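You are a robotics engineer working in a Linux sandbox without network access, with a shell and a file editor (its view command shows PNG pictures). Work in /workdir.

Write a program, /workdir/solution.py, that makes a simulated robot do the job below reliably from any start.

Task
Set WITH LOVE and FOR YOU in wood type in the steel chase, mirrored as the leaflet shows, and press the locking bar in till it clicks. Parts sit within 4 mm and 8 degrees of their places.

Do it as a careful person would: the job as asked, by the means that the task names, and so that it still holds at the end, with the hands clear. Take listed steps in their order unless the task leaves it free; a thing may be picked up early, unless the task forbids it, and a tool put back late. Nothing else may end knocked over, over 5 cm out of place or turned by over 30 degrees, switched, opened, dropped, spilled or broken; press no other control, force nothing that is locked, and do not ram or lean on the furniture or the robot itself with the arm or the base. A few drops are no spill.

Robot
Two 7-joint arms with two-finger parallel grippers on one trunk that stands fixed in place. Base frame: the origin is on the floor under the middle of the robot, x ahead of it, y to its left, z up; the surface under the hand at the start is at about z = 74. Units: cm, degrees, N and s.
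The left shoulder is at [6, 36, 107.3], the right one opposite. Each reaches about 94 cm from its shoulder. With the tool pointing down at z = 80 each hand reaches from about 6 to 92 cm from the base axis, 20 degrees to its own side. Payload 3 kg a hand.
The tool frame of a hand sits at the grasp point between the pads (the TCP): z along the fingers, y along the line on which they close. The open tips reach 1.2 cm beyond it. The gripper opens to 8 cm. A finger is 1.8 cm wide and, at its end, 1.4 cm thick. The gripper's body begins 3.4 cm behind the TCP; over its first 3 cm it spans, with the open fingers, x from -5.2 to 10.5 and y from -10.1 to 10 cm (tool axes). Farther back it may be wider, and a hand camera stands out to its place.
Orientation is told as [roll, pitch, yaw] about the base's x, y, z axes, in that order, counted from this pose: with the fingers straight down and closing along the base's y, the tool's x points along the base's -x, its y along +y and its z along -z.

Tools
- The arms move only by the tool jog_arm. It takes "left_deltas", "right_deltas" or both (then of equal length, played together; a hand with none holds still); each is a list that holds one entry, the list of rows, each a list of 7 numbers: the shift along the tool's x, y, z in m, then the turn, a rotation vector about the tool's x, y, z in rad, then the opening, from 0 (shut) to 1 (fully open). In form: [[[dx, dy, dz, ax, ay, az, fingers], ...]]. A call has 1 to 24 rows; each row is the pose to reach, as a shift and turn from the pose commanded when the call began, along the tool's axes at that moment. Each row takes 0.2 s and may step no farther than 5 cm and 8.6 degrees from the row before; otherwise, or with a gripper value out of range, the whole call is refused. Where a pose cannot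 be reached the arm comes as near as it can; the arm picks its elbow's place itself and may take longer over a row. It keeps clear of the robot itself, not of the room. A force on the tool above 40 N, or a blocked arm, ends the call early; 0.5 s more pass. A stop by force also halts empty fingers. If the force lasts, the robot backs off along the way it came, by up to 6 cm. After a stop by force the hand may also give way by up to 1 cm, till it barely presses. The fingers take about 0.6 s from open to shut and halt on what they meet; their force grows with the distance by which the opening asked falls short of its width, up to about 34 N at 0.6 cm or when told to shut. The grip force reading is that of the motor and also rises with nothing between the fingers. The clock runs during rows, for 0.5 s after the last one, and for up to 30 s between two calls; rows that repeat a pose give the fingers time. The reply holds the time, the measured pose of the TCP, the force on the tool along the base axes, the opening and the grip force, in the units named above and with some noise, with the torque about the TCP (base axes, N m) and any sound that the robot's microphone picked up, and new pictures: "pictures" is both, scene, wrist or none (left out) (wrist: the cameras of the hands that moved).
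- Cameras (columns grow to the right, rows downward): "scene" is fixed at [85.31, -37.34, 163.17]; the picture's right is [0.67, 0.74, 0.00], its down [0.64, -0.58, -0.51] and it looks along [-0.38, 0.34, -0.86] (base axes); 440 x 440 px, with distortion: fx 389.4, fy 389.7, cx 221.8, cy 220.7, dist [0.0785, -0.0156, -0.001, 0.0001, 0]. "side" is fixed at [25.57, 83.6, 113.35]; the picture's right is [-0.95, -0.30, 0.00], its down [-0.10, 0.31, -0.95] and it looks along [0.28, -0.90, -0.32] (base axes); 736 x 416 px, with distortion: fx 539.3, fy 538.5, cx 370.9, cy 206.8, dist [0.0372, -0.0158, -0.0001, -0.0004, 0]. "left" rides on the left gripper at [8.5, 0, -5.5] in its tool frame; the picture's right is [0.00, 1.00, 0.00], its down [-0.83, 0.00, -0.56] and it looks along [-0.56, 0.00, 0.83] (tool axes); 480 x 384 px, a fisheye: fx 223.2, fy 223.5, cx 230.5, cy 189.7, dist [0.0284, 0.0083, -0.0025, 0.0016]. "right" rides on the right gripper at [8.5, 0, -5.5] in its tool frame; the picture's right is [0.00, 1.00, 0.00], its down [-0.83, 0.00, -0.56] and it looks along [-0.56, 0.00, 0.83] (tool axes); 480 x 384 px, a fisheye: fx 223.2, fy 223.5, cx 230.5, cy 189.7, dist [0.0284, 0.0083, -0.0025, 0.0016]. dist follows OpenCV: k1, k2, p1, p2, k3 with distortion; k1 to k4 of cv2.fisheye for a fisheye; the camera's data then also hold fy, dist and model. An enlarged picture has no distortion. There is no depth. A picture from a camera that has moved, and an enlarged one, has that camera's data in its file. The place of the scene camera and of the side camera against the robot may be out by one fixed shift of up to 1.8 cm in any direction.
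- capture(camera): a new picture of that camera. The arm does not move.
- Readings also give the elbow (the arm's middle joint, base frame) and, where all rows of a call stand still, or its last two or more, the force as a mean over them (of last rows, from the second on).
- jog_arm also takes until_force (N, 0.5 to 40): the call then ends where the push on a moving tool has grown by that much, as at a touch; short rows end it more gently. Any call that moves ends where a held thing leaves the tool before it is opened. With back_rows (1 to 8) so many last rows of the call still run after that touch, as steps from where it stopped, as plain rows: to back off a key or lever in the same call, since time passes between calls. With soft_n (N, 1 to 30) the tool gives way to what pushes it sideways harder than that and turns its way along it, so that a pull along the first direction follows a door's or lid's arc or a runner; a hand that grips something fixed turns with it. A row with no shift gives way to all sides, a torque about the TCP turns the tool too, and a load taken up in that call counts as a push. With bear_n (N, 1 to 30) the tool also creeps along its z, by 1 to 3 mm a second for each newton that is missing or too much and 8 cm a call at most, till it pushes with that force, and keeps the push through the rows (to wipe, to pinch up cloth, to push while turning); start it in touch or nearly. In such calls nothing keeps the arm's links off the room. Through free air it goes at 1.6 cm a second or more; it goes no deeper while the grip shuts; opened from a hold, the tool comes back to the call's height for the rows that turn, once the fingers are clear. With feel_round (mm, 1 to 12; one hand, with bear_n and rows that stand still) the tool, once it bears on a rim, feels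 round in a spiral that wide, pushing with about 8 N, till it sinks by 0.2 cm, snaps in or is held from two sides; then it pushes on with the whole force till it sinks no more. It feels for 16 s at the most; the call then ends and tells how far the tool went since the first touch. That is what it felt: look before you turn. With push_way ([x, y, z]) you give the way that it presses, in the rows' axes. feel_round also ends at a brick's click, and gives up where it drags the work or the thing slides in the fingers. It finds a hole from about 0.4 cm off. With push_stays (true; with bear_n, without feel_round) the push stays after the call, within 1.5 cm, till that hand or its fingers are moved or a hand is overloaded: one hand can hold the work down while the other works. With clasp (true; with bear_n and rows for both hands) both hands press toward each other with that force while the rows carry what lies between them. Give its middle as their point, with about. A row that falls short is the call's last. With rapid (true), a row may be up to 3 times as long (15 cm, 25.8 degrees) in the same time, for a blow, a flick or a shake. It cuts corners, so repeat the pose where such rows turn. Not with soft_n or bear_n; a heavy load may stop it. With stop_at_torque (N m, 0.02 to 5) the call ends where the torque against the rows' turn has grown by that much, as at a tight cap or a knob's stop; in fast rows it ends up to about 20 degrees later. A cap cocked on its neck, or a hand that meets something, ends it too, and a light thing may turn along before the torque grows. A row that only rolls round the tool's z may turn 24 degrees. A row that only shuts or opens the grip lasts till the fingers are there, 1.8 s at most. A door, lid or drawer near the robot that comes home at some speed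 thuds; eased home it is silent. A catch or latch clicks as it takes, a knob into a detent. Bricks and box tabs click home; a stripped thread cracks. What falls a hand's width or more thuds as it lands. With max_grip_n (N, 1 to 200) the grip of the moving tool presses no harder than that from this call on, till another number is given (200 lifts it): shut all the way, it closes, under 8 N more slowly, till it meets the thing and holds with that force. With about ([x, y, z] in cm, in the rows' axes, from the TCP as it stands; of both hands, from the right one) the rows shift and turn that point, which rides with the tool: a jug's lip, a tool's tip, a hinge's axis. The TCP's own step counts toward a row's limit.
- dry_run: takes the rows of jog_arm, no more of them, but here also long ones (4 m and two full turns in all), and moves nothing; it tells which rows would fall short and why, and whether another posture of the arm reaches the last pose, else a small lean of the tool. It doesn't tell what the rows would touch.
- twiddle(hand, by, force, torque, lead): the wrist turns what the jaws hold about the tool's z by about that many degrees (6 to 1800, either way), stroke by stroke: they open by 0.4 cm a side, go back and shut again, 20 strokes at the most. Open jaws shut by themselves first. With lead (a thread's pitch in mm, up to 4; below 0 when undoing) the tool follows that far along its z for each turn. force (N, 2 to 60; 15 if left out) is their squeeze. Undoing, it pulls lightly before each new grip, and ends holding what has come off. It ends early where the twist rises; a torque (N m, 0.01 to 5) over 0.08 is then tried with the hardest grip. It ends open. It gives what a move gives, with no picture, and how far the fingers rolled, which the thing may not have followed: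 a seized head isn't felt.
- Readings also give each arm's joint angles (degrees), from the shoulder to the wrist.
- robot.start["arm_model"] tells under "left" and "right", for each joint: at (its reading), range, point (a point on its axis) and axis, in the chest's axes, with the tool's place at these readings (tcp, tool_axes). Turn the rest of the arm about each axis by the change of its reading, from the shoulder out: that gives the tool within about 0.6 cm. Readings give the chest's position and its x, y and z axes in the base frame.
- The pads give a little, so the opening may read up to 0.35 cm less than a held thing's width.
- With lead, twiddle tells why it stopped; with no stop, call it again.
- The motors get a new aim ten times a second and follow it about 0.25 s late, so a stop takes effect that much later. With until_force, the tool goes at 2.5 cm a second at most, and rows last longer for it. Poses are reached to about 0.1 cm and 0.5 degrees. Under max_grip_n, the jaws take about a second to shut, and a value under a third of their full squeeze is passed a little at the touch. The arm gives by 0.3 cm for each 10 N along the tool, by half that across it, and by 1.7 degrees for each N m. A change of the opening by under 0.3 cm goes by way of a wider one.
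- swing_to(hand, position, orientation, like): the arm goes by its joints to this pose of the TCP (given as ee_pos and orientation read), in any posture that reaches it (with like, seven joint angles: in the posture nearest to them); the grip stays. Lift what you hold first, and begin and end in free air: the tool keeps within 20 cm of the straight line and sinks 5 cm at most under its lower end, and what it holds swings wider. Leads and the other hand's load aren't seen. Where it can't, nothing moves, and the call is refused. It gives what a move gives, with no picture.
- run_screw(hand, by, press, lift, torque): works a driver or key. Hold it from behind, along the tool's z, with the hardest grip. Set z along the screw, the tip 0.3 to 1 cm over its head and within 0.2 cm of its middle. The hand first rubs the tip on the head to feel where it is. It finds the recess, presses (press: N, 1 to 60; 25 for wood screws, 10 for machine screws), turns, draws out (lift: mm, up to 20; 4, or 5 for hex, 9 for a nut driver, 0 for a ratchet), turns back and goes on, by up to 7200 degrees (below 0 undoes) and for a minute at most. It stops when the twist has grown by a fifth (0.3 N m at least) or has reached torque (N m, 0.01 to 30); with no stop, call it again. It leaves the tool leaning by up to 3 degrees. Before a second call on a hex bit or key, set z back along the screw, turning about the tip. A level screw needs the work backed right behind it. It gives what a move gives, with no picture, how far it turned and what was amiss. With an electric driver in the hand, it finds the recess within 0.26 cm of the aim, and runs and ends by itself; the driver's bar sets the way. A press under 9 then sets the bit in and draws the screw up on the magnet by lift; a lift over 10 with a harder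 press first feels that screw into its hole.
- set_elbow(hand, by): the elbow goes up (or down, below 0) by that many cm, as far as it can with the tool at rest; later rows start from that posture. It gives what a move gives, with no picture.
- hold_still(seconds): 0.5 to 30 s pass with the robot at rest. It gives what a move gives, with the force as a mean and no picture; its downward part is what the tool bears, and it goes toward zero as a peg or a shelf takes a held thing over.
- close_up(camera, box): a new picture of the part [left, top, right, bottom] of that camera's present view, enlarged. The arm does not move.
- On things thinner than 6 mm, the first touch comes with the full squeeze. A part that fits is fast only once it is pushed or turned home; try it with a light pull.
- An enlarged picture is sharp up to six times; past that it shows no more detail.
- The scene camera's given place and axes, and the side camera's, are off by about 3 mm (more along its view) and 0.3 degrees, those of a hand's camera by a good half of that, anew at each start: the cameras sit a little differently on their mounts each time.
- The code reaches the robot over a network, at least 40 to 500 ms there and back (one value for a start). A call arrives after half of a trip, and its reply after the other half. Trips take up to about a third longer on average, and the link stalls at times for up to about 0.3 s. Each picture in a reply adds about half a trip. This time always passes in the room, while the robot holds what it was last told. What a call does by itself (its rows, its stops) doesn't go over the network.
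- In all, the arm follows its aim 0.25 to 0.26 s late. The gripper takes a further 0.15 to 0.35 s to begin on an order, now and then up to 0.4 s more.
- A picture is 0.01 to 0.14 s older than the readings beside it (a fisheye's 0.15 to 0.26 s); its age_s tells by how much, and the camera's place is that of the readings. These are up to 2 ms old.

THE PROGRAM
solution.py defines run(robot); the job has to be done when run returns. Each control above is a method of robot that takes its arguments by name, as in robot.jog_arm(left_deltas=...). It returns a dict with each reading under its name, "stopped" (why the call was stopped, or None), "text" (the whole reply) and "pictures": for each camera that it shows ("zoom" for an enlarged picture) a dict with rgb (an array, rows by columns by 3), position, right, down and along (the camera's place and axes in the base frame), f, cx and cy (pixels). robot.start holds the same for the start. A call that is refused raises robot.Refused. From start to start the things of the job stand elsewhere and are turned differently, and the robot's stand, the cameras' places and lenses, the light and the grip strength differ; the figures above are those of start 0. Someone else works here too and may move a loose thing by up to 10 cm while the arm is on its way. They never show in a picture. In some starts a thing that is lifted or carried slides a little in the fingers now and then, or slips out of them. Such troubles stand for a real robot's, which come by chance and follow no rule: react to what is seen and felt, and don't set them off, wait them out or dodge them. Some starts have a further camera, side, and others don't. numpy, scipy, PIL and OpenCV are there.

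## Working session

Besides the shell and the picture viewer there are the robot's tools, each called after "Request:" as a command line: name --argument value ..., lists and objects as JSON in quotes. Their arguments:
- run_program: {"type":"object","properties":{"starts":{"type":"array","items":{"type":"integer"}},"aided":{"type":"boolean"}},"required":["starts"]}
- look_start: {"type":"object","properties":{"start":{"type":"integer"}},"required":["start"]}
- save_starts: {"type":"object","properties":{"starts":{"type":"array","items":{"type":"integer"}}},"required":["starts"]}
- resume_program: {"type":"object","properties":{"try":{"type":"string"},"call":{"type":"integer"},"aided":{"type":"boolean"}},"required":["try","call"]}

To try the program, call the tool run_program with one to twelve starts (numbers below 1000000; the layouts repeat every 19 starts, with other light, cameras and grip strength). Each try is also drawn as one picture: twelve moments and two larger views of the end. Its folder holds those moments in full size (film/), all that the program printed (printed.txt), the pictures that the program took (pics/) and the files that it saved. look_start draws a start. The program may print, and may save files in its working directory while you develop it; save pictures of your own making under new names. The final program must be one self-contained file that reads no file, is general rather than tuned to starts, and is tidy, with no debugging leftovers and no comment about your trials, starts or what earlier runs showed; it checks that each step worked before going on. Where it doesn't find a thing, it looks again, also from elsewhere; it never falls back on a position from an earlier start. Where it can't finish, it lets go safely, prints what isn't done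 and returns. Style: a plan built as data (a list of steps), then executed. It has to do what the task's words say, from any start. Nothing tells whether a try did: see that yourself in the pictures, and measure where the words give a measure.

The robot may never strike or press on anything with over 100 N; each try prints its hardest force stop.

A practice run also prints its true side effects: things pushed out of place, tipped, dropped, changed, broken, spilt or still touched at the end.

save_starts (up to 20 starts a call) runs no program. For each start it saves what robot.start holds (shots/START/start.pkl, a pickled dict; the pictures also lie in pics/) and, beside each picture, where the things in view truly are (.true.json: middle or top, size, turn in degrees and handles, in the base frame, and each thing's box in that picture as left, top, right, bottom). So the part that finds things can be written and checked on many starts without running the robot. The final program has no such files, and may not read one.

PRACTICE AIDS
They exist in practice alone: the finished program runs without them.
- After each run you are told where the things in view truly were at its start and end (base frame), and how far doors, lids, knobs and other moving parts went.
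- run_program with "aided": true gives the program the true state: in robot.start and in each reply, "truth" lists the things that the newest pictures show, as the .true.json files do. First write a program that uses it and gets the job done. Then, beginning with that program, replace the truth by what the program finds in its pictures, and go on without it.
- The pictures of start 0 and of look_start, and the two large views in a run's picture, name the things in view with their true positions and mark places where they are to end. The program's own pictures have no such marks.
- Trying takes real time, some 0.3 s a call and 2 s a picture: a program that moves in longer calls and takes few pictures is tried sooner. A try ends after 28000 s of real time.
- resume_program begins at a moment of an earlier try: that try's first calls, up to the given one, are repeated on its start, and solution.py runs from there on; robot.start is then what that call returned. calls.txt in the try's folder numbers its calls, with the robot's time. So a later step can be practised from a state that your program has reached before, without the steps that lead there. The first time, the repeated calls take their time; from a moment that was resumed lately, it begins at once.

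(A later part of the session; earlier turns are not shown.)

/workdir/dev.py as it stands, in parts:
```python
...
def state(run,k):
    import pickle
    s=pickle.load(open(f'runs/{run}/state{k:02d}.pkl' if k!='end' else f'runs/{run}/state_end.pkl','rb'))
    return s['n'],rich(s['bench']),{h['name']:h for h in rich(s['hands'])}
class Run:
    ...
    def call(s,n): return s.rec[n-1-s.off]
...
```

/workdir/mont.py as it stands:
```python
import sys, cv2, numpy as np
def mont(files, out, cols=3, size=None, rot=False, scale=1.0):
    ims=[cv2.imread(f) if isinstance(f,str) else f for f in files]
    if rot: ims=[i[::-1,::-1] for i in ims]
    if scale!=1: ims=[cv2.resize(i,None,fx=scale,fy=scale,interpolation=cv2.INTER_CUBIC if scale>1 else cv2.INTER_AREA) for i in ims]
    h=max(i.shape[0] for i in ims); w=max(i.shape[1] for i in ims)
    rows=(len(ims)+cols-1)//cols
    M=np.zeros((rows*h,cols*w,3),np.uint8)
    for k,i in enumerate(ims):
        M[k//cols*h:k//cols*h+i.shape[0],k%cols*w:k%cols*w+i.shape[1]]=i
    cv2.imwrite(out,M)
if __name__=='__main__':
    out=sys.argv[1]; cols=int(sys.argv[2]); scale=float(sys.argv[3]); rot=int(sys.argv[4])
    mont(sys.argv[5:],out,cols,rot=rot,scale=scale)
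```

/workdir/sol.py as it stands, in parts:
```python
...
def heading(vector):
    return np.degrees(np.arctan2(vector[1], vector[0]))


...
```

Request:
run_program --starts '[0,3,6,9]'

```text
start 0: the program ran to its end; ended at 1198 s after 807 calls; force stops 0; side effects: type v is still touched; picture: runs/012_start0/film.png
truly, at the start (base frame, cm): spacing bar middle [52.9, 0.5, 75.5], turned -89.0 degrees; letter w block middle [58.0, 15.4, 76.1], turned -18.0 degrees; letter i block middle [75.6, 1.1, 74.6], turned 73.0 degrees; letter t block middle [63.9, -36.3, 75.2], turned 170.0 degrees; letter h block middle [43.9, 12.5, 75.6], turned 82.0 degrees; space block middle [64.5, -32.9, 74.7], turned -151.0 degrees; letter l block middle [45.6, -15.3, 76.1], turned 113.0 degrees; letter o block middle [51.9, 36.2, 75.2], turned -180.0 degrees; letter v block middle [53.3, -32.3, 75.2], turned 10.0 degrees; letter e block middle [41.8, -2.9, 75.2], turned -118.0 degrees; heart block middle [69.9, -21.0, 76.1], turned -51.0 degrees; letter f block middle [41.5, -10.6, 75.2], turned 56.0 degrees; letter o block middle [61.5, 26.7, 76.1], turned 82.0 degrees; letter r block middle [43.2, 24.6, 75.2], turned -40.0 degrees; space block middle [75.7, -1.7, 75.0], turned 177.0 degrees; letter y block middle [41.7, 7.0, 75.2], turned -62.0 degrees
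truly, at the end (base frame, cm): spacing bar middle [62.4, 0.6, 75.8], turned -90.0 degrees; letter w block middle [64.7, -7.1, 76.4], turned -90.0 degrees; letter i block middle [64.7, -4.9, 76.4], turned -90.0 degrees; letter t block middle [64.6, -3.2, 76.4], turned -90.0 degrees; letter h block middle [64.6, -1.1, 76.4], turned -90.0 degrees; space block middle [64.5, -32.9, 74.7], turned -151.0 degrees; letter l block middle [64.5, 2.5, 76.4], turned -90.0 degrees; letter o block middle [51.9, 36.2, 75.2], turned -180.0 degrees; letter v block middle [38.0, -42.0, 100.2], turned 90.0 degrees; letter e block middle [41.8, -2.9, 75.2], turned -118.0 degrees; heart block middle [69.9, -21.0, 76.1], turned -51.0 degrees; letter f block middle [41.5, -10.6, 75.2], turned 56.0 degrees; letter o block middle [64.6, 4.6, 76.4], turned 90.0 degrees; letter r block middle [43.3, 24.6, 75.2], turned -40.0 degrees; space block middle [64.6, 0.8, 76.2], turned 90.0 degrees; letter y block middle [41.7, 7.0, 75.2], turned -62.0 degrees
Trouble: the I is not where it was.
Trouble: the I could not be taken up the right way.
Trouble: the H slipped out of the fingers.
Trouble: something is in the way of putting the V down.
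Stopped: something is in the way of putting the V down. Not set: V, E, heart, F, O, R, space, Y, O, U, heart, locking bar

start 3: the program ran to its end; ended at 1479 s after 1179 calls; force stops 0; side effects: none; picture: runs/012_start3/film.png
truly, at the start (base frame, cm): spacing bar middle [37.9, 0.5, 75.5], turned -89.0 degrees; letter w block middle [30.5, -3.9, 76.1], turned -64.0 degrees; letter i block middle [32.8, -22.4, 76.1], turned -38.0 degrees; letter t block middle [62.7, -29.3, 75.2], turned 139.0 degrees; letter h block middle [41.8, 20.3, 76.1], turned -12.0 degrees; space block middle [59.8, 0.8, 75.0], turned -166.0 degrees; letter l block middle [52.2, -35.9, 75.2], turned 117.0 degrees; letter o block middle [27.9, 13.6, 75.2], turned 6.0 degrees; letter v block middle [31.0, -18.0, 76.1], turned -161.0 degrees; letter e block middle [57.8, 8.7, 76.1], turned 88.0 degrees; heart block middle [26.8, -23.2, 75.2], turned -77.0 degrees; letter f block middle [54.6, -22.2, 76.1], turned -50.0 degrees; letter o block middle [47.6, 22.6, 76.1], turned 22.0 degrees; letter r block middle [34.8, 26.9, 76.1], turned 49.0 degrees; space block middle [39.9, -16.4, 75.9], turned -165.0 degrees; letter y block middle [62.3, 28.1, 75.2], turned 145.0 degrees
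truly, at the end (base frame, cm): spacing bar middle [48.1, 0.6, 76.3], turned -94.0 degrees; letter w block middle [50.4, -7.1, 76.4], turned -90.0 degrees; letter i block middle [50.1, -4.8, 76.4], turned 90.0 degrees; letter t block middle [49.9, -3.1, 76.4], turned -91.0 degrees; letter h block middle [50.1, -1.0, 76.4], turned -92.0 degrees; space block middle [45.1, 0.4, 76.2], turned 90.0 degrees; letter l block middle [50.3, 2.5, 76.4], turned -93.0 degrees; letter o block middle [45.2, -3.5, 76.4], turned 90.0 degrees; letter v block middle [50.7, 6.7, 76.4], turned -94.0 degrees; letter e block middle [50.8, 8.9, 76.4], turned -94.0 degrees; heart block middle [26.8, -23.2, 75.2], turned -77.0 degrees; letter f block middle [45.2, -5.6, 76.4], turned -90.0 degrees; letter o block middle [50.5, 4.5, 76.4], turned 86.0 degrees; letter r block middle [45.2, -1.3, 76.4], turned -90.0 degrees; space block middle [50.2, 0.8, 76.2], turned -92.0 degrees; letter y block middle [45.2, 2.3, 76.4], turned -90.0 degrees
Trouble: the U does not go down into the chase.
Trouble: the U does not go down into the chase.
Trouble: the U does not go down into the chase.
Trouble: the U slipped out of the fingers.
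Trouble: the U does not go down into the chase.
Stopped: the U does not go down into the chase. Not set: U, heart, locking bar

start 6: the program ran to its end; ended at 826 s after 652 calls; force stops 0; side effects: none; picture: runs/012_start6/film.png
truly, at the start (base frame, cm): spacing bar middle [38.6, -0.3, 75.5], turned 97.0 degrees; letter w block middle [59.7, 14.7, 75.7], turned -152.0 degrees; letter i block middle [28.3, -3.2, 75.2], turned 98.0 degrees; letter t block middle [55.4, -32.1, 75.6], turned -26.0 degrees; letter h block middle [38.9, 18.7, 76.1], turned 20.0 degrees; space block middle [37.9, -28.2, 75.9], turned 114.0 degrees; letter l block middle [28.4, -14.3, 75.2], turned 80.0 degrees; letter o block middle [33.1, 26.8, 76.1], turned -7.0 degrees; letter v block middle [28.4, -20.1, 75.2], turned 43.0 degrees; letter e block middle [57.8, 32.8, 75.6], turned 141.0 degrees; heart block middle [33.1, 15.1, 76.1], turned -60.0 degrees; letter f block middle [39.0, -21.4, 76.1], turned 165.0 degrees; letter o block middle [34.7, 34.3, 75.3], turned -177.0 degrees; letter r block middle [47.0, 38.2, 75.2], turned -76.0 degrees; space block middle [49.5, -35.5, 75.0], turned -4.0 degrees; letter y block middle [27.8, 21.2, 75.2], turned -2.0 degrees
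truly, at the end (base frame, cm): spacing bar middle [47.4, 0.5, 75.8], turned 90.0 degrees; letter w block middle [49.7, -7.2, 76.4], turned -90.0 degrees; letter i block middle [49.7, -4.9, 76.4], turned 90.0 degrees; letter t block middle [49.7, -3.3, 76.4], turned -90.0 degrees; letter h block middle [49.7, -1.1, 76.4], turned -90.0 degrees; space block middle [49.7, 0.7, 76.2], turned -90.0 degrees; letter l block middle [49.7, 2.4, 76.4], turned -90.0 degrees; letter o block middle [49.6, 4.5, 76.4], turned -91.0 degrees; letter v block middle [28.4, -20.1, 75.2], turned 43.0 degrees; letter e block middle [57.8, 32.8, 75.6], turned 141.0 degrees; heart block middle [33.1, 15.1, 76.1], turned -60.0 degrees; letter f block middle [39.0, -21.4, 76.1], turned 165.0 degrees; letter o block middle [34.7, 34.3, 75.3], turned -177.0 degrees; letter r block middle [47.0, 38.2, 75.2], turned -76.0 degrees; space block middle [49.5, -35.5, 75.0], turned -4.0 degrees; letter y block middle [27.8, 21.2, 75.2], turned -2.0 degrees
Trouble: the right arm does not reach where it was sent.
Trouble: the right arm does not reach where it was sent.
Trouble: the right arm does not reach where it was sent.
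Trouble: the right arm does not reach where it was sent.
Trouble: the right arm does not reach where it was sent.
Stopped: the right arm does not reach where it was sent. Not set: V, E, heart, F, O, R, space, Y, O, U, heart, locking bar

start 9: the program ran to its end; ended at 493 s after 351 calls; force stops 0; side effects: type t is still touched; picture: runs/012_start9/film.png
truly, at the start (base frame, cm): spacing bar middle [42.9, 0.5, 75.5], turned -89.0 degrees; letter w block middle [64.9, -15.0, 75.6], turned 18.0 degrees; letter i block middle [31.7, 11.9, 75.2], turned 79.0 degrees; letter t block middle [32.2, -21.8, 75.3], turned 93.0 degrees; letter h block middle [43.2, 26.1, 76.1], turned -137.0 degrees; space block middle [53.7, -26.5, 75.9], turned 121.0 degrees; letter l block middle [33.1, -27.4, 74.9], turned -110.0 degrees; letter o block middle [49.4, 33.7, 75.1], turned -122.0 degrees; letter v block middle [59.6, -36.1, 75.2], turned 17.0 degrees; letter e block middle [62.3, -3.7, 76.1], turned 174.0 degrees; heart block middle [66.6, -28.6, 75.2], turned 26.0 degrees; letter f block middle [44.5, -16.5, 76.1], turned 167.0 degrees; letter o block middle [65.4, 24.1, 75.2], turned -23.0 degrees; letter r block middle [36.4, 20.2, 76.1], turned -170.0 degrees; space block middle [45.4, -21.1, 75.9], turned -81.0 degrees; letter y block middle [55.0, 16.0, 76.1], turned 118.0 degrees
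truly, at the end (base frame, cm): spacing bar middle [52.4, 0.5, 75.8], turned -90.0 degrees; letter w block middle [54.7, -7.2, 76.4], turned -90.0 degrees; letter i block middle [54.6, -4.7, 76.4], turned 90.0 degrees; letter t block middle [38.1, 42.3, 101.4], turned 90.0 degrees; letter h block middle [43.2, 26.1, 76.1], turned -137.0 degrees; space block middle [53.7, -26.5, 75.9], turned 121.0 degrees; letter l block middle [33.1, -27.4, 74.9], turned -110.0 degrees; letter o block middle [49.4, 33.7, 75.1], turned -122.0 degrees; letter v block middle [59.6, -36.1, 75.2], turned 17.0 degrees; letter e block middle [62.3, -3.7, 76.1], turned 174.0 degrees; heart block middle [66.6, -28.6, 75.2], turned 26.0 degrees; letter f block middle [44.5, -16.5, 76.1], turned 167.0 degrees; letter o block middle [65.4, 24.1, 75.2], turned -23.0 degrees; letter r block middle [36.4, 20.2, 76.1], turned -170.0 degrees; space block middle [45.4, -21.1, 75.9], turned -81.0 degrees; letter y block middle [55.0, 16.0, 76.1], turned 118.0 degrees
Trouble: the left arm does not reach where it was sent.
Stopped: there is no room to put the T down. Not set: T, H, space, L, O, V, E, heart, F, O, R, space, Y, O, U, heart, locking bar
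```

```bash
cd /workdir; sed -i 's/| cut -c1/| sed -E "s\/^\\[ ?([0-9]+) [0-9.]+\\]\/\\1\/; s\/ roll-?0\\.[0-9]\/\/g; s\/ lean-?0\\.[0-9]\/\/g; s\/ tilt0\/\/g" | cut -c1/' lg; ./lg 012_start0 'STEP 2' 150 160 | grep -v -E "> confirm|> study|^[0-9]+ [a-zA-Z ]+@|uf.: 3.0.*w [0-9.]+ $" | head -64
```

```text
205 ==== STEP 2 I [ 1.34 -5.38]
207 > pick right I@[75.73 -1.67 75.07] yaw174.3 take [76.23 -1.72 76.61] yaw-5.7 open3.0 leave [64.62 -4.32 77.81] yaw90.0
209 ! confirm the I is not where it was
209 ! pick the I is not where it was
209 > clear_hands
209 > survey
247 = [U@[76.07 5.64 75.1 ] tilt90 yaw4.3 rivR(1),O(1),V(1),H(1),R(1)] mf 0.05
247 mat [-3.94 -0. -1.65] [14.01 30.96 0.45] table [13.25 -0. 0. ] [36.75 51.75 50. ]
247 > stage I@[75.5 1.18 74.65] tilt90 yaw112.4
249 > pick right space@[75.71 -1.64 75.01] yaw178.2 take [75.71 -1.64 76.68] yaw-1.8 open4.1 leave [61.85 17.59 77.58] yaw80.0
251 = True space@[75.64 -1.64 75.01] yaw177.0 in chase [12.36 -2.19 -1.1 ] mf 0.04
260 > put_down right [61.85 17.59 75.91] yaw-100.0
263 jog {'uf': 2.5} [61.86 17.56 77.6 ] [ 0. -0.2 80.1] F [0.7 0.1 0.1] w 2.42 STOP13
281 = [space@[61.88 17.71 75.91] yaw80.4] mf 0.08
281 > stage I@[75.5 1.18 74.65] tilt90 yaw112.4
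282 > pick left I@[75.5 1.18 74.65] tilt90 yaw112.4 take [74.2 0.95 75.98] yaw-170.0 lean45.0 open3.6 leave [ 54.59 -15.86 76.88] yaw-160.0 lean45.0
284 = True I@[75.55 1.37 74.66] tilt90 yaw60.4 in chase [12.27 0.82 -1.45] mf 0.02
284 > stage I@[75.55 1.37 74.66] tilt90 yaw60.4
287 > pick left I@[75.55 1.37 74.66] tilt90 yaw60.4 take [74.72 1.07 76.18] yaw-160.0 lean30.0 open3.7 leave [54.2 15.22 77.08] yaw-100.0 lean30.0
290 = True I@[75.51 1.35 74.65] tilt90 yaw60.8 in chase [12.22 0.79 -1.46] mf 0.05
290 > stage I@[75.51 1.35 74.65] tilt90 yaw60.8
291 > pick left I@[75.51 1.35 74.65] tilt90 yaw60.8 take [74.2 1.12 75.98] yaw-170.0 lean45.0 open3.6 leave [54.58 14.78 76.88] yaw-80.0 lean45.0
293 = True I@[75.55 1.35 74.66] tilt90 yaw116.0 in chase [12.27 0.8 -1.45] mf 0.02
293 > stage I@[75.55 1.35 74.66] tilt90 yaw116.0
296 > pick left I@[75.55 1.35 74.66] tilt90 yaw116.0 take [74.73 1.05 76.18] yaw-160.0 lean30.0 open3.7 leave [54.2 15.22 77.08] yaw-100.0 lean30.0
299 = True I@[75.51 1.33 74.65] tilt90 yaw63.9 in chase [12.23 0.77 -1.46] mf 0.06
299 > stage I@[75.51 1.33 74.65] tilt90 yaw63.9
300 > pick left I@[75.51 1.33 74.65] tilt90 yaw63.9 take [74.21 1.1 75.98] yaw-170.0 lean45.0 open3.6 leave [54.58 14.78 76.88] yaw-80.0 lean45.0
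302 = True I@[75.55 1.33 74.66] tilt90 yaw69.5 in chase [12.27 0.78 -1.45] mf 0.02
302 > stage I@[75.55 1.33 74.66] tilt90 yaw69.5
303 > pick left I@[75.55 1.33 74.66] tilt90 yaw69.5 take [74.73 1.03 76.18] yaw-160.0 lean30.0 open3.7 leave [54.2 15.22 77.08] yaw-100.0 lean30.0
305 = True I@[75.52 1.33 74.65] tilt90 yaw65.4 in chase [12.24 0.78 -1.46] mf 0.06
305 > stage I@[75.52 1.33 74.65] tilt90 yaw65.4
306 > pick left U@[76.07 5.64 75.1 ] tilt90 yaw4.3 rivR(1),O(1),V(1),H(1),R(1) take [76.07 5.64 76.87] yaw9.4 open4.1 leave [54.35 16.09 77.77] yaw-100.0
309 = True U@[76.03 5.68 75.1 ] tilt90 yaw13.5 rivR(1),O(1),V(1),H(1),R(1) in chase [12.75 5.13 -1.01] mf 0.03
318 > put_down left [54.35 16.09 76.01] yaw-100.0 lean-90.0
321 jog {'uf': 2.5} [54.41 16.1 77.77] [ 0. -0.1 -100.1] F [-0.2 0.1 -0.3] w 2.4 STOP12
338 = [U@[54.38 16.04 76. ] tilt90 yaw-104.6 rivO(1),H(1),R(1)] mf 0.05
338 > clear_hands
338 > survey
358 mat [-3.94 -0. -1.65] [14.01 30.96 0.45] table [13.25 -0. 0. ] [36.75 51.75 50. ]
358 > stage I@[75.52 1.33 74.65] tilt90 yaw65.4
361 > pick left I@[75.52 1.33 74.65] tilt90 yaw65.4 take [75.52 1.33 76. ] yaw-13.0 open3.0 leave [ 55.83 -15.41 76.9 ] yaw20.0
363 = True I@[75.54 1.3 74.65] tilt90 yaw-53.6 in chase [12.26 0.75 -1.46] mf 0.04
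371 > put_down left [ 55.83 -15.41 75.55] yaw-160.0 lean90.0
374 jog {'uf': 2.5} [ 55.93 -15.51 77.12] [ 0. 0.2 20. ] F [ 0.2 0.4 -0.3] w 2.4 STOP11
392 = [I@[ 55.88 -15.47 75.56] tilt90 yaw-15.1] mf 0.07
392 > stage I@[ 55.88 -15.47 75.56] tilt90 yaw-15.1
393 > pick right I@[ 55.88 -15.47 75.56] tilt90 yaw-15.1 take [ 56.32 -15.32 76.55] yaw-161.2 lean-25.0 open2.9 leave [ 55.98 -14.58 76.81] yaw80.0 lean50.0
395 = True I@[ 55.89 -15.49 75.56] tilt90 yaw20.8 in chase [ -7.39 -16.04 -0.55] mf 0.04
404 > put_down right [ 55.83 -15.41 76.1 ] yaw-100.0 lean-15.0
407 jog {'uf': 2.5} [ 55.99 -14.66 77.28] [-0.2 50. 79.7] F [-0.2 -1.2 2. ] w 2.5 STOP10
424 = [I@[ 55.87 -15.04 75.97] yaw-99.6] mf 0.06
425 > pick right I@[ 55.87 -15.04 75.97] yaw-99.6 take [ 55.96 -14.54 77.51] yaw80.4 open4.1 leave [64.62 -4.32 77.81] yaw90.0
427 = True I@[ 55.86 -15.07 75.97] yaw-99.9 in chase [ -7.43 -15.62 -0.14] mf 0.04
438 in hand: moved [-0.17 0. -0. ] [ 0. -0.09 0. ] w 2.43 mf 0.12 0.11789600967351874
439 chase fit 1 [-0.02 0.08 -0. ] -0.17 0.006
443 jog {'uf': 3.0} [64.63 -4.29 77.75] [ 0. 0.1 90.1] F [-0.5 0.1 0.7] w 2.43 STOP10
444 wiggle from -0.02 at [ 0.01 0.22 -0.02]
444 wiggle -> True [ 0.01 0.22 -0.02]
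450 = True I@[64.58 -4.83 76.27] yaw-90.4 in chase [ 1.3 -5.38 0.16] mf 0.08
450 ==== STEP 3 T [ 1.34 -3.7 ]
450 > stage T@[ 63.86 -36.21 75.07] yaw170.0
451 > pick right T@[ 63.86 -36.21 75.07] yaw170.0 take [ 63.86 -36.21 75.57] yaw80.0 open3.6 leave [ 58.83 -27.41 76.47] yaw-200.0
```

```bash
cd /workdir && ./lg 012_start0 'STEP 4' 150 160 | grep -v -E "> confirm|> study|^[0-9]+ [a-zA-Z ]+@" | head -22; echo ...; ./lg 012_start0 'STEP 8' 150 160 | grep -v -E "> confirm|> study|^[0-9]+ [a-zA-Z ]+@" | head -22; grep 'chase fit' runs/012*/log.txt | sed 's/.*fit//' | tr -s ' ' | tr '\n' ';' | cut -c1-1500
```

```text
510 ==== STEP 4 H [ 1.34 -1.58]
510 > stage H@[43.96 12.46 75.48] tilt27 yaw81.4
512 > pick left H@[43.96 12.46 75.48] tilt27 yaw81.4 take [43.96 12.45 76.28] yaw-8.6 open3.8 leave [47.99 20.59 76.68] yaw-180.0 lean27.1
514 = True H@[44.02 12.43 75.5 ] tilt28 yaw81.9 in chase [-19.26 11.87 -0.61] mf 0.08
518 jog {'uf': 3.0} [43.98 12.33 76.31] [-0.2 -0.7 -7.8] F [-0.6 0.1 0. ] w 3.84 
524 > put_down left [48.35 20.59 75.97] yaw-90.0
525 jog {} [46.44 17.78 81.88] [ -0.4 17.3 -120.2] F [ 0.5 0.2 -0.9] w 0.02 stopped in row 16 (left hand): the held thing left the tool; the commanded pose is n
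526 ! put_down the H slipped out of the fingers
526 ! stage the H slipped out of the fingers
526 > clear_hands
526 > survey
563 = [R@[41.33 11.92 75.06] tilt90 yaw-59.5 rivR(1),H(1),U(1)] mf 0.04
563 mat [-3.94 -0. -1.65] [14.01 30.96 0.45] table [13.25 -0. 0. ] [36.75 51.75 50. ]
563 > stage U@[54.38 16.04 76. ] tilt90 yaw-104.6 rivO(1),H(1),R(1)
564 > pick left U@[54.38 16.04 76. ] tilt90 yaw-104.6 rivO(1),H(1),R(1) take [54.28 15.44 76.52] yaw-100.0 lean50.0 open3.1 leave [54.42 16.48 76.84] yaw-100.0 
566 = True U@[54.37 16.08 76.01] tilt90 yaw105.9 rivO(1),H(1),R(1) in chase [-8.92 15.53 -0.1 ] mf 0.02
569 jog {'uf': 3.0} [54.2 15.52 76.65] [ 0. 49.9 -100.3] F [-0.5 0.2 0.4] w 3.17 
574 > put_down left [54.35 16.09 76.14] yaw-100.0 lean-10.0
577 jog {'uf': 2.5} [54.41 16.54 76.79] [ -0.1 -30.1 -99.9] F [-0.3 -0.6 1.4] w 2.47 STOP13
594 = [U@[54.34 16.31 75.97] yaw-99.7] mf 0.06
594 > stage R@[41.33 11.92 75.06] tilt90 yaw-59.5 rivR(1),H(1),U(1)
599 > pick right R@[41.33 11.92 75.06] tilt90 yaw-59.5 rivR(1),H(1),U(1) take [41.35 11.75 75.53] yaw-262.4 lean-20.0 open2.9 leave [48.06 20.84 76.59] yaw-220.
...
780 ==== STEP 8 V [1.34 6.23]
784 > stage V@[ 53.21 -32.22 75.07] yaw9.7
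785 > pick right V@[ 53.21 -32.22 75.07] yaw9.7 take [ 53.21 -32.22 75.57] yaw-80.3 open3.8 leave [ 52.83 -27.41 76.47] yaw-200.0
787 = True V@[ 53.27 -32.24 75.07] yaw9.9 in chase [-10. -32.82 -1.04] mf 0.04
790 jog {'uf': 3.0} [ 53.23 -32.15 75.66] [ 0.1 0.2 -80. ] F [ 1.3 -0.3 0.6] w 3.74 
796 > put_down right [ 52.83 -27.41 75.97] yaw-110.0
800 jog {'uf': 2.5} [ 52.88 -27.39 78.06] [ 0.2 0.1 160.1] F [0.1 0.1 0.9] w 2.07 STOP6
801 ! put_down something is in the way of putting the V down
801 ! stage something is in the way of putting the V down
801 > clear_hands
801 > put_down right [ 52.83 -27.41 75.97] yaw-109.9
804 jog {'uf': 2.5} [ 52.83 -27.49 78.07] [ 0.1 0. 159.9] F [-0.7 -0.1 0.6] w 2.07 STOP6
805 ! put_down something is in the way of putting the V down
805 ! clear_hands something is in the way of putting the V down
807 cpu 104.300036139
 1 [-0.1 -0.08 -0. ] -0.06 0.013; 1 [-0.01 0.09 -0. ] -0.2 0.003; 1 [-0.02 0.08 -0. ] -0.17 0.006; 1 [ 0.01 0.03 -0. ] -0.16 0.009; 1 [-0.02 -0.01 0. ] 0.18 0.008; 1 [ 0.04 0.17 -0. ] 0.12 0.003; 1 [-0.02 0.42 -0. ] -0.25 inf; 5 [0.28 0.14 0. ] -0.08 0.015; 1 [ 0.06 0.24 -0. ] -0.93 0.027; 5 [ 0.29 -0.17 -0. ] -0.04 0.032; 1 [-0.11 0.16 -0. ] -0.11 inf; 5 [ 0.05 0.14 -0. ] -0.06 0.03; 1 [ 0.04 0.07 -0. ] 0.12 0.005; 1 [ 0.04 -0.12 -0. ] 0.14 0.01; 1 [0. 0.09 0. ] -0.22 0.009; 1 [-0.01 -0.71 0. ] 0.14 0.005; 5 [ 0.32 -0.17 -0. ] -0.09 0.052; 1 [ 0.04 0.47 -0. ] -0.25 0.013; 5 [0.31 0.16 0. ] 0.2 0.016; 1 [ 0.04 -0.1 -0. ] -0.13 0.004; 1 [ 0.07 0.07 -0. ] -0.29 0.011; 1 [ 0.01 -0.16 -0. ] -0.21 0.007; 1 [ 0.01 0. -0. ] -0.31 0.014; 1 [-0.1 0.01 0. ] 0.12 0.004; 1 [ 0.01 -0.11 -0. ] 0.13 0.003; 1 [ 0.02 -0.08 -0. ] 0.1 0.003; 1 [-0.09 -0.52 0. ] 0.19 0.003; 5 [ 0. 0.01 -0. ] -0.1 0.038; 1 [-0.1 -0.05 -0. ] 0.2 0.006; 1 [-0.08 0.03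 -0. ] 0.16 0.004; 1 [-0.07 -0.04 0. ] 0.23 0.003; 1 [-0.09 0.65 -0. ] 0.16 0.005; 5 [ 0.02 0.03 -0. ] 0.03 0.021; 1 [-0.09 0.7 -0. ] 0.11 0.006; 5 [ 0.02 -0.08 -0. ] 0.09 0.023; 1 [-0.17 0.73 -0. ] 0.33 0.004; 5 [-0.07 -0.01 -0. ] 0.24 0.024; 1 [-0.11 0.77 -0. ] 0.53 0.01; 1 [-0.09 0.84 -0. ] 0.46 0.005; 5 [-0.01 -0.04 -0. ] 0.36 0.022; 1 [-0.08 0.02 -0. ] -0.0 0.007; 1 [0. 0.08 0. ] -0.45 inf; 5 [ 0.35 -0.01 0. ] 0.19 0.019; 1 [-0. 0.09 0. ] -0.06 inf; 5 [0.32 0.03 0. ] 0.17 0.026; 1 [ 0.08 -0.11 -0. ] 0.06 0.013; 1 [ 0.07 -0.04 -0. ] -0.13 inf; 5 [0.
```

```bash
cd /workdir && python3 - <<'E'
from dev import *
from sol import *
import glob
for s in (0,3,6,9):
    out=[];last=None
    for k in list(range(len(glob.glob(f'runs/012_start{s}/state[0-9]*'))))+['end']:
        c=state(f'012_start{s}',k)[1].chase; v=(round(float(c.p[0]),2),round(float(c.p[1]),2),round(float(heading(c.R[:,0])),2))
        if v!=last: out.append((k,v))
        last=v
    print(s,out)
E
./lg 012_start3 'STEP 16' 150 150 | grep -v -E "> confirm|> study|^[0-9]+ [a-zA-Z ]+@|> pick" | head -40
```

```text
0 [(0, (63.28, 0.55, -0.0)), (7, (63.28, 0.64, -0.08)), (8, (63.29, 0.58, -0.04))]
3 [(0, (48.35, 0.5, 0.16)), (1, (48.3, 0.64, -0.06)), (5, (48.32, 0.58, -0.09)), (6, (48.31, 0.66, 0.2)), (14, (48.31, 0.67, -0.1)), ('end', (48.27, 0.57, 0.36))]
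6 [(0, (48.33, 0.52, 0.01)), (2, (48.35, 0.49, 0.19)), (3, (48.32, 0.53, 0.17)), (5, (48.35, 0.57, 0.22)), (7, (48.35, 0.53, -0.14))]
9 [(0, (53.34, 0.54, 0.02)), (1, (53.35, 0.53, 0.08)), (3, (53.32, 0.46, 0.08))]
755 ==== STEP 16 O [-3.08 3.8 ]
758 = True O@[50.09 32.91 75.49] tilt29 yaw154.8 in chase [ 1.72 32.25 -0.63] mf 0.06
762 jog {'uf': 3.0} [50.4 33.55 76.75] [-28.7 -0.4 -25.5] F [ 0.2 -0.2 -0.7] w 3.54 
770 in hand: moved [-0.01 0.01 0.01] [ 0. -0.17 0. ] w 2.47 mf 0.09 0.09141335700022188
771 chase fit 1 [-0.07 -0.04 0. ] 0.23 0.003
775 jog {'uf': 3.0} [45.2 4.85 79.02] [ 0.3 0. -90.1] F [ 0.3 -0.6 -0.5] w 2.47 
777 jog {'uf': 3.0} [45.25 4.84 77.81] [ 0.2 0. -90.1] F [-0.1 0.5 0.7] w 2.47 STOP10
778 wiggle from -0.05 at [ 0.02 0.31 -0.05]
778 wiggle -> True [ 0.02 0.31 -0.05]
784 = True O@[45.32 4.53 76.28] yaw89.0 in chase [-3. 3.86 0.16] mf 0.08
784 ==== STEP 17 U [-3.08 6.03]
784 > stage U@[33.8 8.67 75.98] yaw102.9
787 = True U@[33.67 8.75 75.98] yaw103.1 in chase [-14.66 8.06 -0.14] mf 0.06
791 jog {'uf': 3.0} [33.62 8.76 76.58] [-0.1 0.1 13.3] F [-0.4 0.1 -0.2] w 3.82 
796 > put_down left [33.28 8.6 75.98] yaw-90.0
800 jog {'uf': 2.5} [33.35 8.52 76.48] [ 0. 0. 179.6] F [-0.4 0.5 1.3] w 2.17 STOP12
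817 = [U@[33.24 8.57 75.98] yaw-89.2] mf 0.06
820 = True U@[33.25 8.63 75.98] yaw-89.9 in chase [-15.08 7.94 -0.14] mf 0.07
822 jog {'uf': 3.0} [33.32 8.69 77.5 ] [ 0. -0.1 -89.8] F [ 0.3 -0.1 0.7] w 4.1 
830 in hand: moved [-0. -0.01 -0. ] [-0. -0.17 -0. ] w 2.48 mf 0.06 0.06491532783326097
831 chase fit 1 [-0.09 0.65 -0. ] 0.16 0.005
847 chase fit 5 [ 0.02 0.03 -0. ] 0.03 0.021
851 jog {'uf': 3.0} [45.06 7.08 79.05] [ 0. 0.3 -90. ] F [ 0.3 0.2 -0.4] w 2.44 STOP8
852 wiggle from 1.28 at [-0.19 0.24 1.28]
853 jog {'bear_n': 4} [45.25 7.12 78.11] [ 0. 0.3 -90. ] F [ 1.4 -0.2 2.8] w 2.44 
854 jog {'bear_n': 4} [45.26 7.24 78.11] [ 0. -0.3 -90. ] F [-0.9 -0.4 3.9] w 2.44 
855 jog {'bear_n': 4} [45.23 7.02 78.11] [ -0.2 0. -90. ] F [ 0. -0.4 3.1] w 2.44 
856 jog {'bear_n': 4} [45.15 7.28 78.12] [ 0.3 0.2 -90. ] F [ 0.9 -0.2 3.1] w 2.44 
857 jog {'bear_n': 4} [45.35 6.96 78.12] [ -0.2 0.3 -89.8] F [-3.9 -2.2 3.2] w 2.44 
857 wiggle -> False [0.09 0.12 0.35]
857 > clear_hands
858 > put_down left [36.29 7.1 75.98] yaw-89.6
861 jog {'uf': 2.5} [36.19 7.26 77.82] [ 0. 0.3 -89.6] F [-0.8 -0.5 0.7] w 2.44 STOP10
878 = [U@[36.27 7.09 75.98] yaw-88.9] mf 0.07
878 > survey
898 mat [-4. -0.17 -1.65] [14.03 30.91 0.45] table [13.26 -0.29 0. ] [36.75 51.88 50. ]
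903 = True U@[36.29 7.16 75.98] yaw-89.3 in chase [-12.04 6.47 -0.14] mf 0.05
906 jog {'uf': 3.0} [36.36 7.2 77.65] [ 0.2 -0.1 -89. ] F [-0.3 -0.2 -0.3] w 4.07 
914 in hand: moved [-0.04 -0. 0.01] [-0. -0.17 -0. ] w 2.49 mf 0.07 0.06891271056661562
915 chase fit 1 [-0.09 0.7 -0. ] 0.11 0.006
```

```bash
cd /workdir && python3 - <<'E'
import cv2,numpy as np
a=cv2.imread('runs/012_start0/film.png'); b=cv2.imread('runs/012_start3/film.png')
cv2.imwrite('w/a.png',np.vstack([a[600:],b[600:]]))
E
```

```text
(no output)
```

View /workdir/w/a.png

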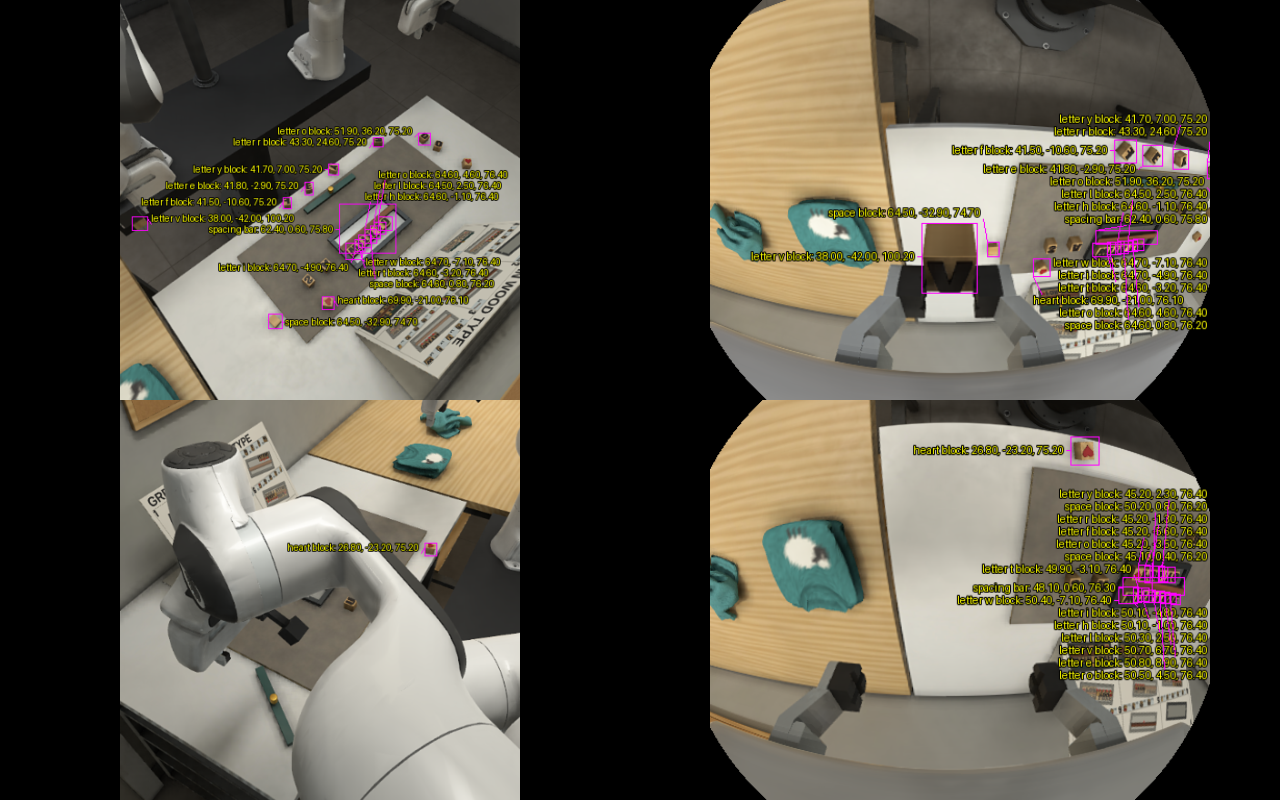

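```bash
cd /workdir && python3 - <<'E'
from dev import *
def show(run,a,b):
    r=Run(run); o=[]
    for k in range(a,b):
        name,kw,rep=r.call(k)
        if name=='jog_arm':
            h='left' if 'left_deltas' in kw else 'right'
            o.append(f"{k}:t{rep['t']:.0f} z{rep[h+'_ee_pos'][2]:.1f} w{rep[h+'_gripper_width']} g{rep[h+'_gripper_force']}")
    print(run,' | '.join(o))
show('012_start0',792,802); show('012_start0',520,526); show('012_start3',824,852)
E
./lg 012_start3 '^. 914' 300 130 | grep -E "in hand|wiggle|!|STOP|SOUND|stopped|spacing" | head -30; cat runs/012_start3/printed.txt | head -3; ls runs/012_start3
```

```text
012_start0 792:t1171 z75.7 w3.74 g0.0 | 793:t1172 z75.6 w3.74 g0.0 | 794:t1173 z75.6 w2.14 g34.5 | 795:t1174 z75.6 w2.14 g33.6 | 796:t1176 z81.5 w2.07 g33.8 | 797:t1181 z81.5 w2.07 g33.9 | 798:t1184 z81.4 w2.07 g33.7 | 799:t1185 z79.1 w2.07 g33.8 | 800:t1187 z78.1 w2.07 g33.9 | 801:t1188 z78.1 w2.07 g34.4
012_start0 520:t771 z76.3 w3.84 g0.1 | 521:t772 z76.3 w3.84 g0.1 | 522:t773 z76.3 w2.13 g34.1 | 523:t774 z76.3 w2.13 g33.8 | 524:t776 z82.3 w2.13 g34.1 | 525:t780 z81.9 w0.02 g23.6
012_start3 824:t1009 z77.6 w4.1 g0.0 | 825:t1010 z77.5 w4.1 g0.0 | 826:t1011 z77.5 w2.48 g20.1 | 827:t1012 z77.5 w2.48 g20.1 | 828:t1014 z83.5 w2.48 g20.1 | 829:t1016 z82.2 w2.48 g19.6 | 833:t1019 z98.0 w2.48 g19.5 | 837:t1021 z89.3 w2.48 g20.2 | 840:t1024 z89.9 w2.48 g20.7 | 843:t1026 z92.2 w2.48 g20.1 | 846:t1029 z88.2 w2.46 g20.1 | 848:t1032 z82.3 w2.44 g20.2 | 849:t1033 z80.7 w2.44 g19.8 | 850:t1034 z80.7 w2.44 g20.4 | 851:t1036 z79.0 w2.44 g19.7
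914 in hand: moved [-0.04 -0. 0.01] [-0. -0.17 -0. ] w 2.49 mf 0.07 0.06891271056661562
936 jog {'uf': 3.0} [45.18 7.2 78.52] [ -0.1 0.1 -89.9] F [ 0.3 0.2 -1.2] w 2.49 STOP5
937 wiggle from 0.7 at [-0.08 0.44 0.7 ]
942 wiggle -> False [0.17 0.16 0.7 ]
946 jog {'uf': 2.5} [36.31 7.31 77.49] [ 0. 0.2 -90.1] F [ 0.5 -0.1 0.9] w 2.49 STOP11
1000 in hand: moved [ 0.02 -0.01 0.01] [-0. -0.18 -0. ] w 2.46 mf 0.07 0.06765565295572039
1022 jog {'uf': 3.0} [45.15 7. 78.49] [ 0. 0.2 -89.7] F [-0.1 0. -0.1] w 2.46 STOP4
1023 wiggle from 0.72 at [-0.03 0.3 0.72]
1028 wiggle -> False [0.15 0.15 0.73]
1032 jog {'uf': 2.5} [36.26 7.12 77.44] [ -0.1 0.2 -89.8] F [1.1 0.1 0. ] w 2.46 STOP13
1085 in hand: moved [ 0.11 -0.01 0.01] [-0. -0.25 -0. ] w 2.48 mf 0.07 0.07040417209908735
1088 jog {} [37.71 10.36 92.11] [ 0. -0.3 -33.5] F [ 0.3 2.1 -0.1] w 0.0 stopped in row 9 (left hand): the held thing left the too
1127 in hand: moved [-0. -0.01 0. ] [-0. -0.16 -0. ] w 2.49 mf 0.06 0.06033182503770739
1151 jog {'uf': 3.0} [45.11 6.92 78.51] [ -0.2 0.1 -89.8] F [ 0.4 -0.1 0. ] w 2.49 STOP6
1152 wiggle from 0.66 at [-0.05 0.28 0.66]
1157 wiggle -> False [0.15 0.17 0.65]
1161 jog {'uf': 2.5} [36.32 7.25 77.7 ] [ 0. -0.3 -89.8] F [ 0.1 0.1 -0.4] w 2.49 STOP11
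Trouble: the U does not go down into the chase.
Trouble: the U does not go down into the chase.
Trouble: the U does not go down into the chase.
calls.txt
film
film.png
log.txt
pics
printed.txt
rec.pkl
solution.py
state00.pkl
state01.pkl
state02.pkl
state03.pkl
state04.pkl
state05.pkl
state06.pkl
state07.pkl
state08.pkl
state09.pkl
state10.pkl
state11.pkl
state12.pkl
state13.pkl
state14.pkl
state15.pkl
state16.pkl
state17.pkl
state_end.pkl
```

```bash
cd /workdir; ls; wc -l src/*.py
```

```text
build.py
dbg.py
dev.py
e.py
ed.py
lg
mont.py
pics
plansim.py
runs
shots
sol.py
solution.py
src
start0
survey.py
t1.py
t10.py
t11.py
t12.py
t13.py
t2.py
t20.py
t21.py
t22.py
t23.py
t24.py
t25.py
t26.py
t27.py
t28.py
t2b.py
t3.py
t4.py
t5.py
t6.py
t7.py
t8.py
t9.py
w
   85 src/a_base.py
   33 src/b_const.py
  191 src/c_view.py
  117 src/cc_fit.py
   71 src/d_chase.py
   27 src/e1.py
   17 src/e2.py
   26 src/e3.py
   16 src/e4.py
   47 src/e5.py
   55 src/explib.py
  137 src/f_bench.py
  233 src/g_type.py
  174 src/h_hand.py
  118 src/i_bench.py
  145 src/j_ways.py
  249 src/k_work.py
  290 src/l_set.py
 2031 total
```

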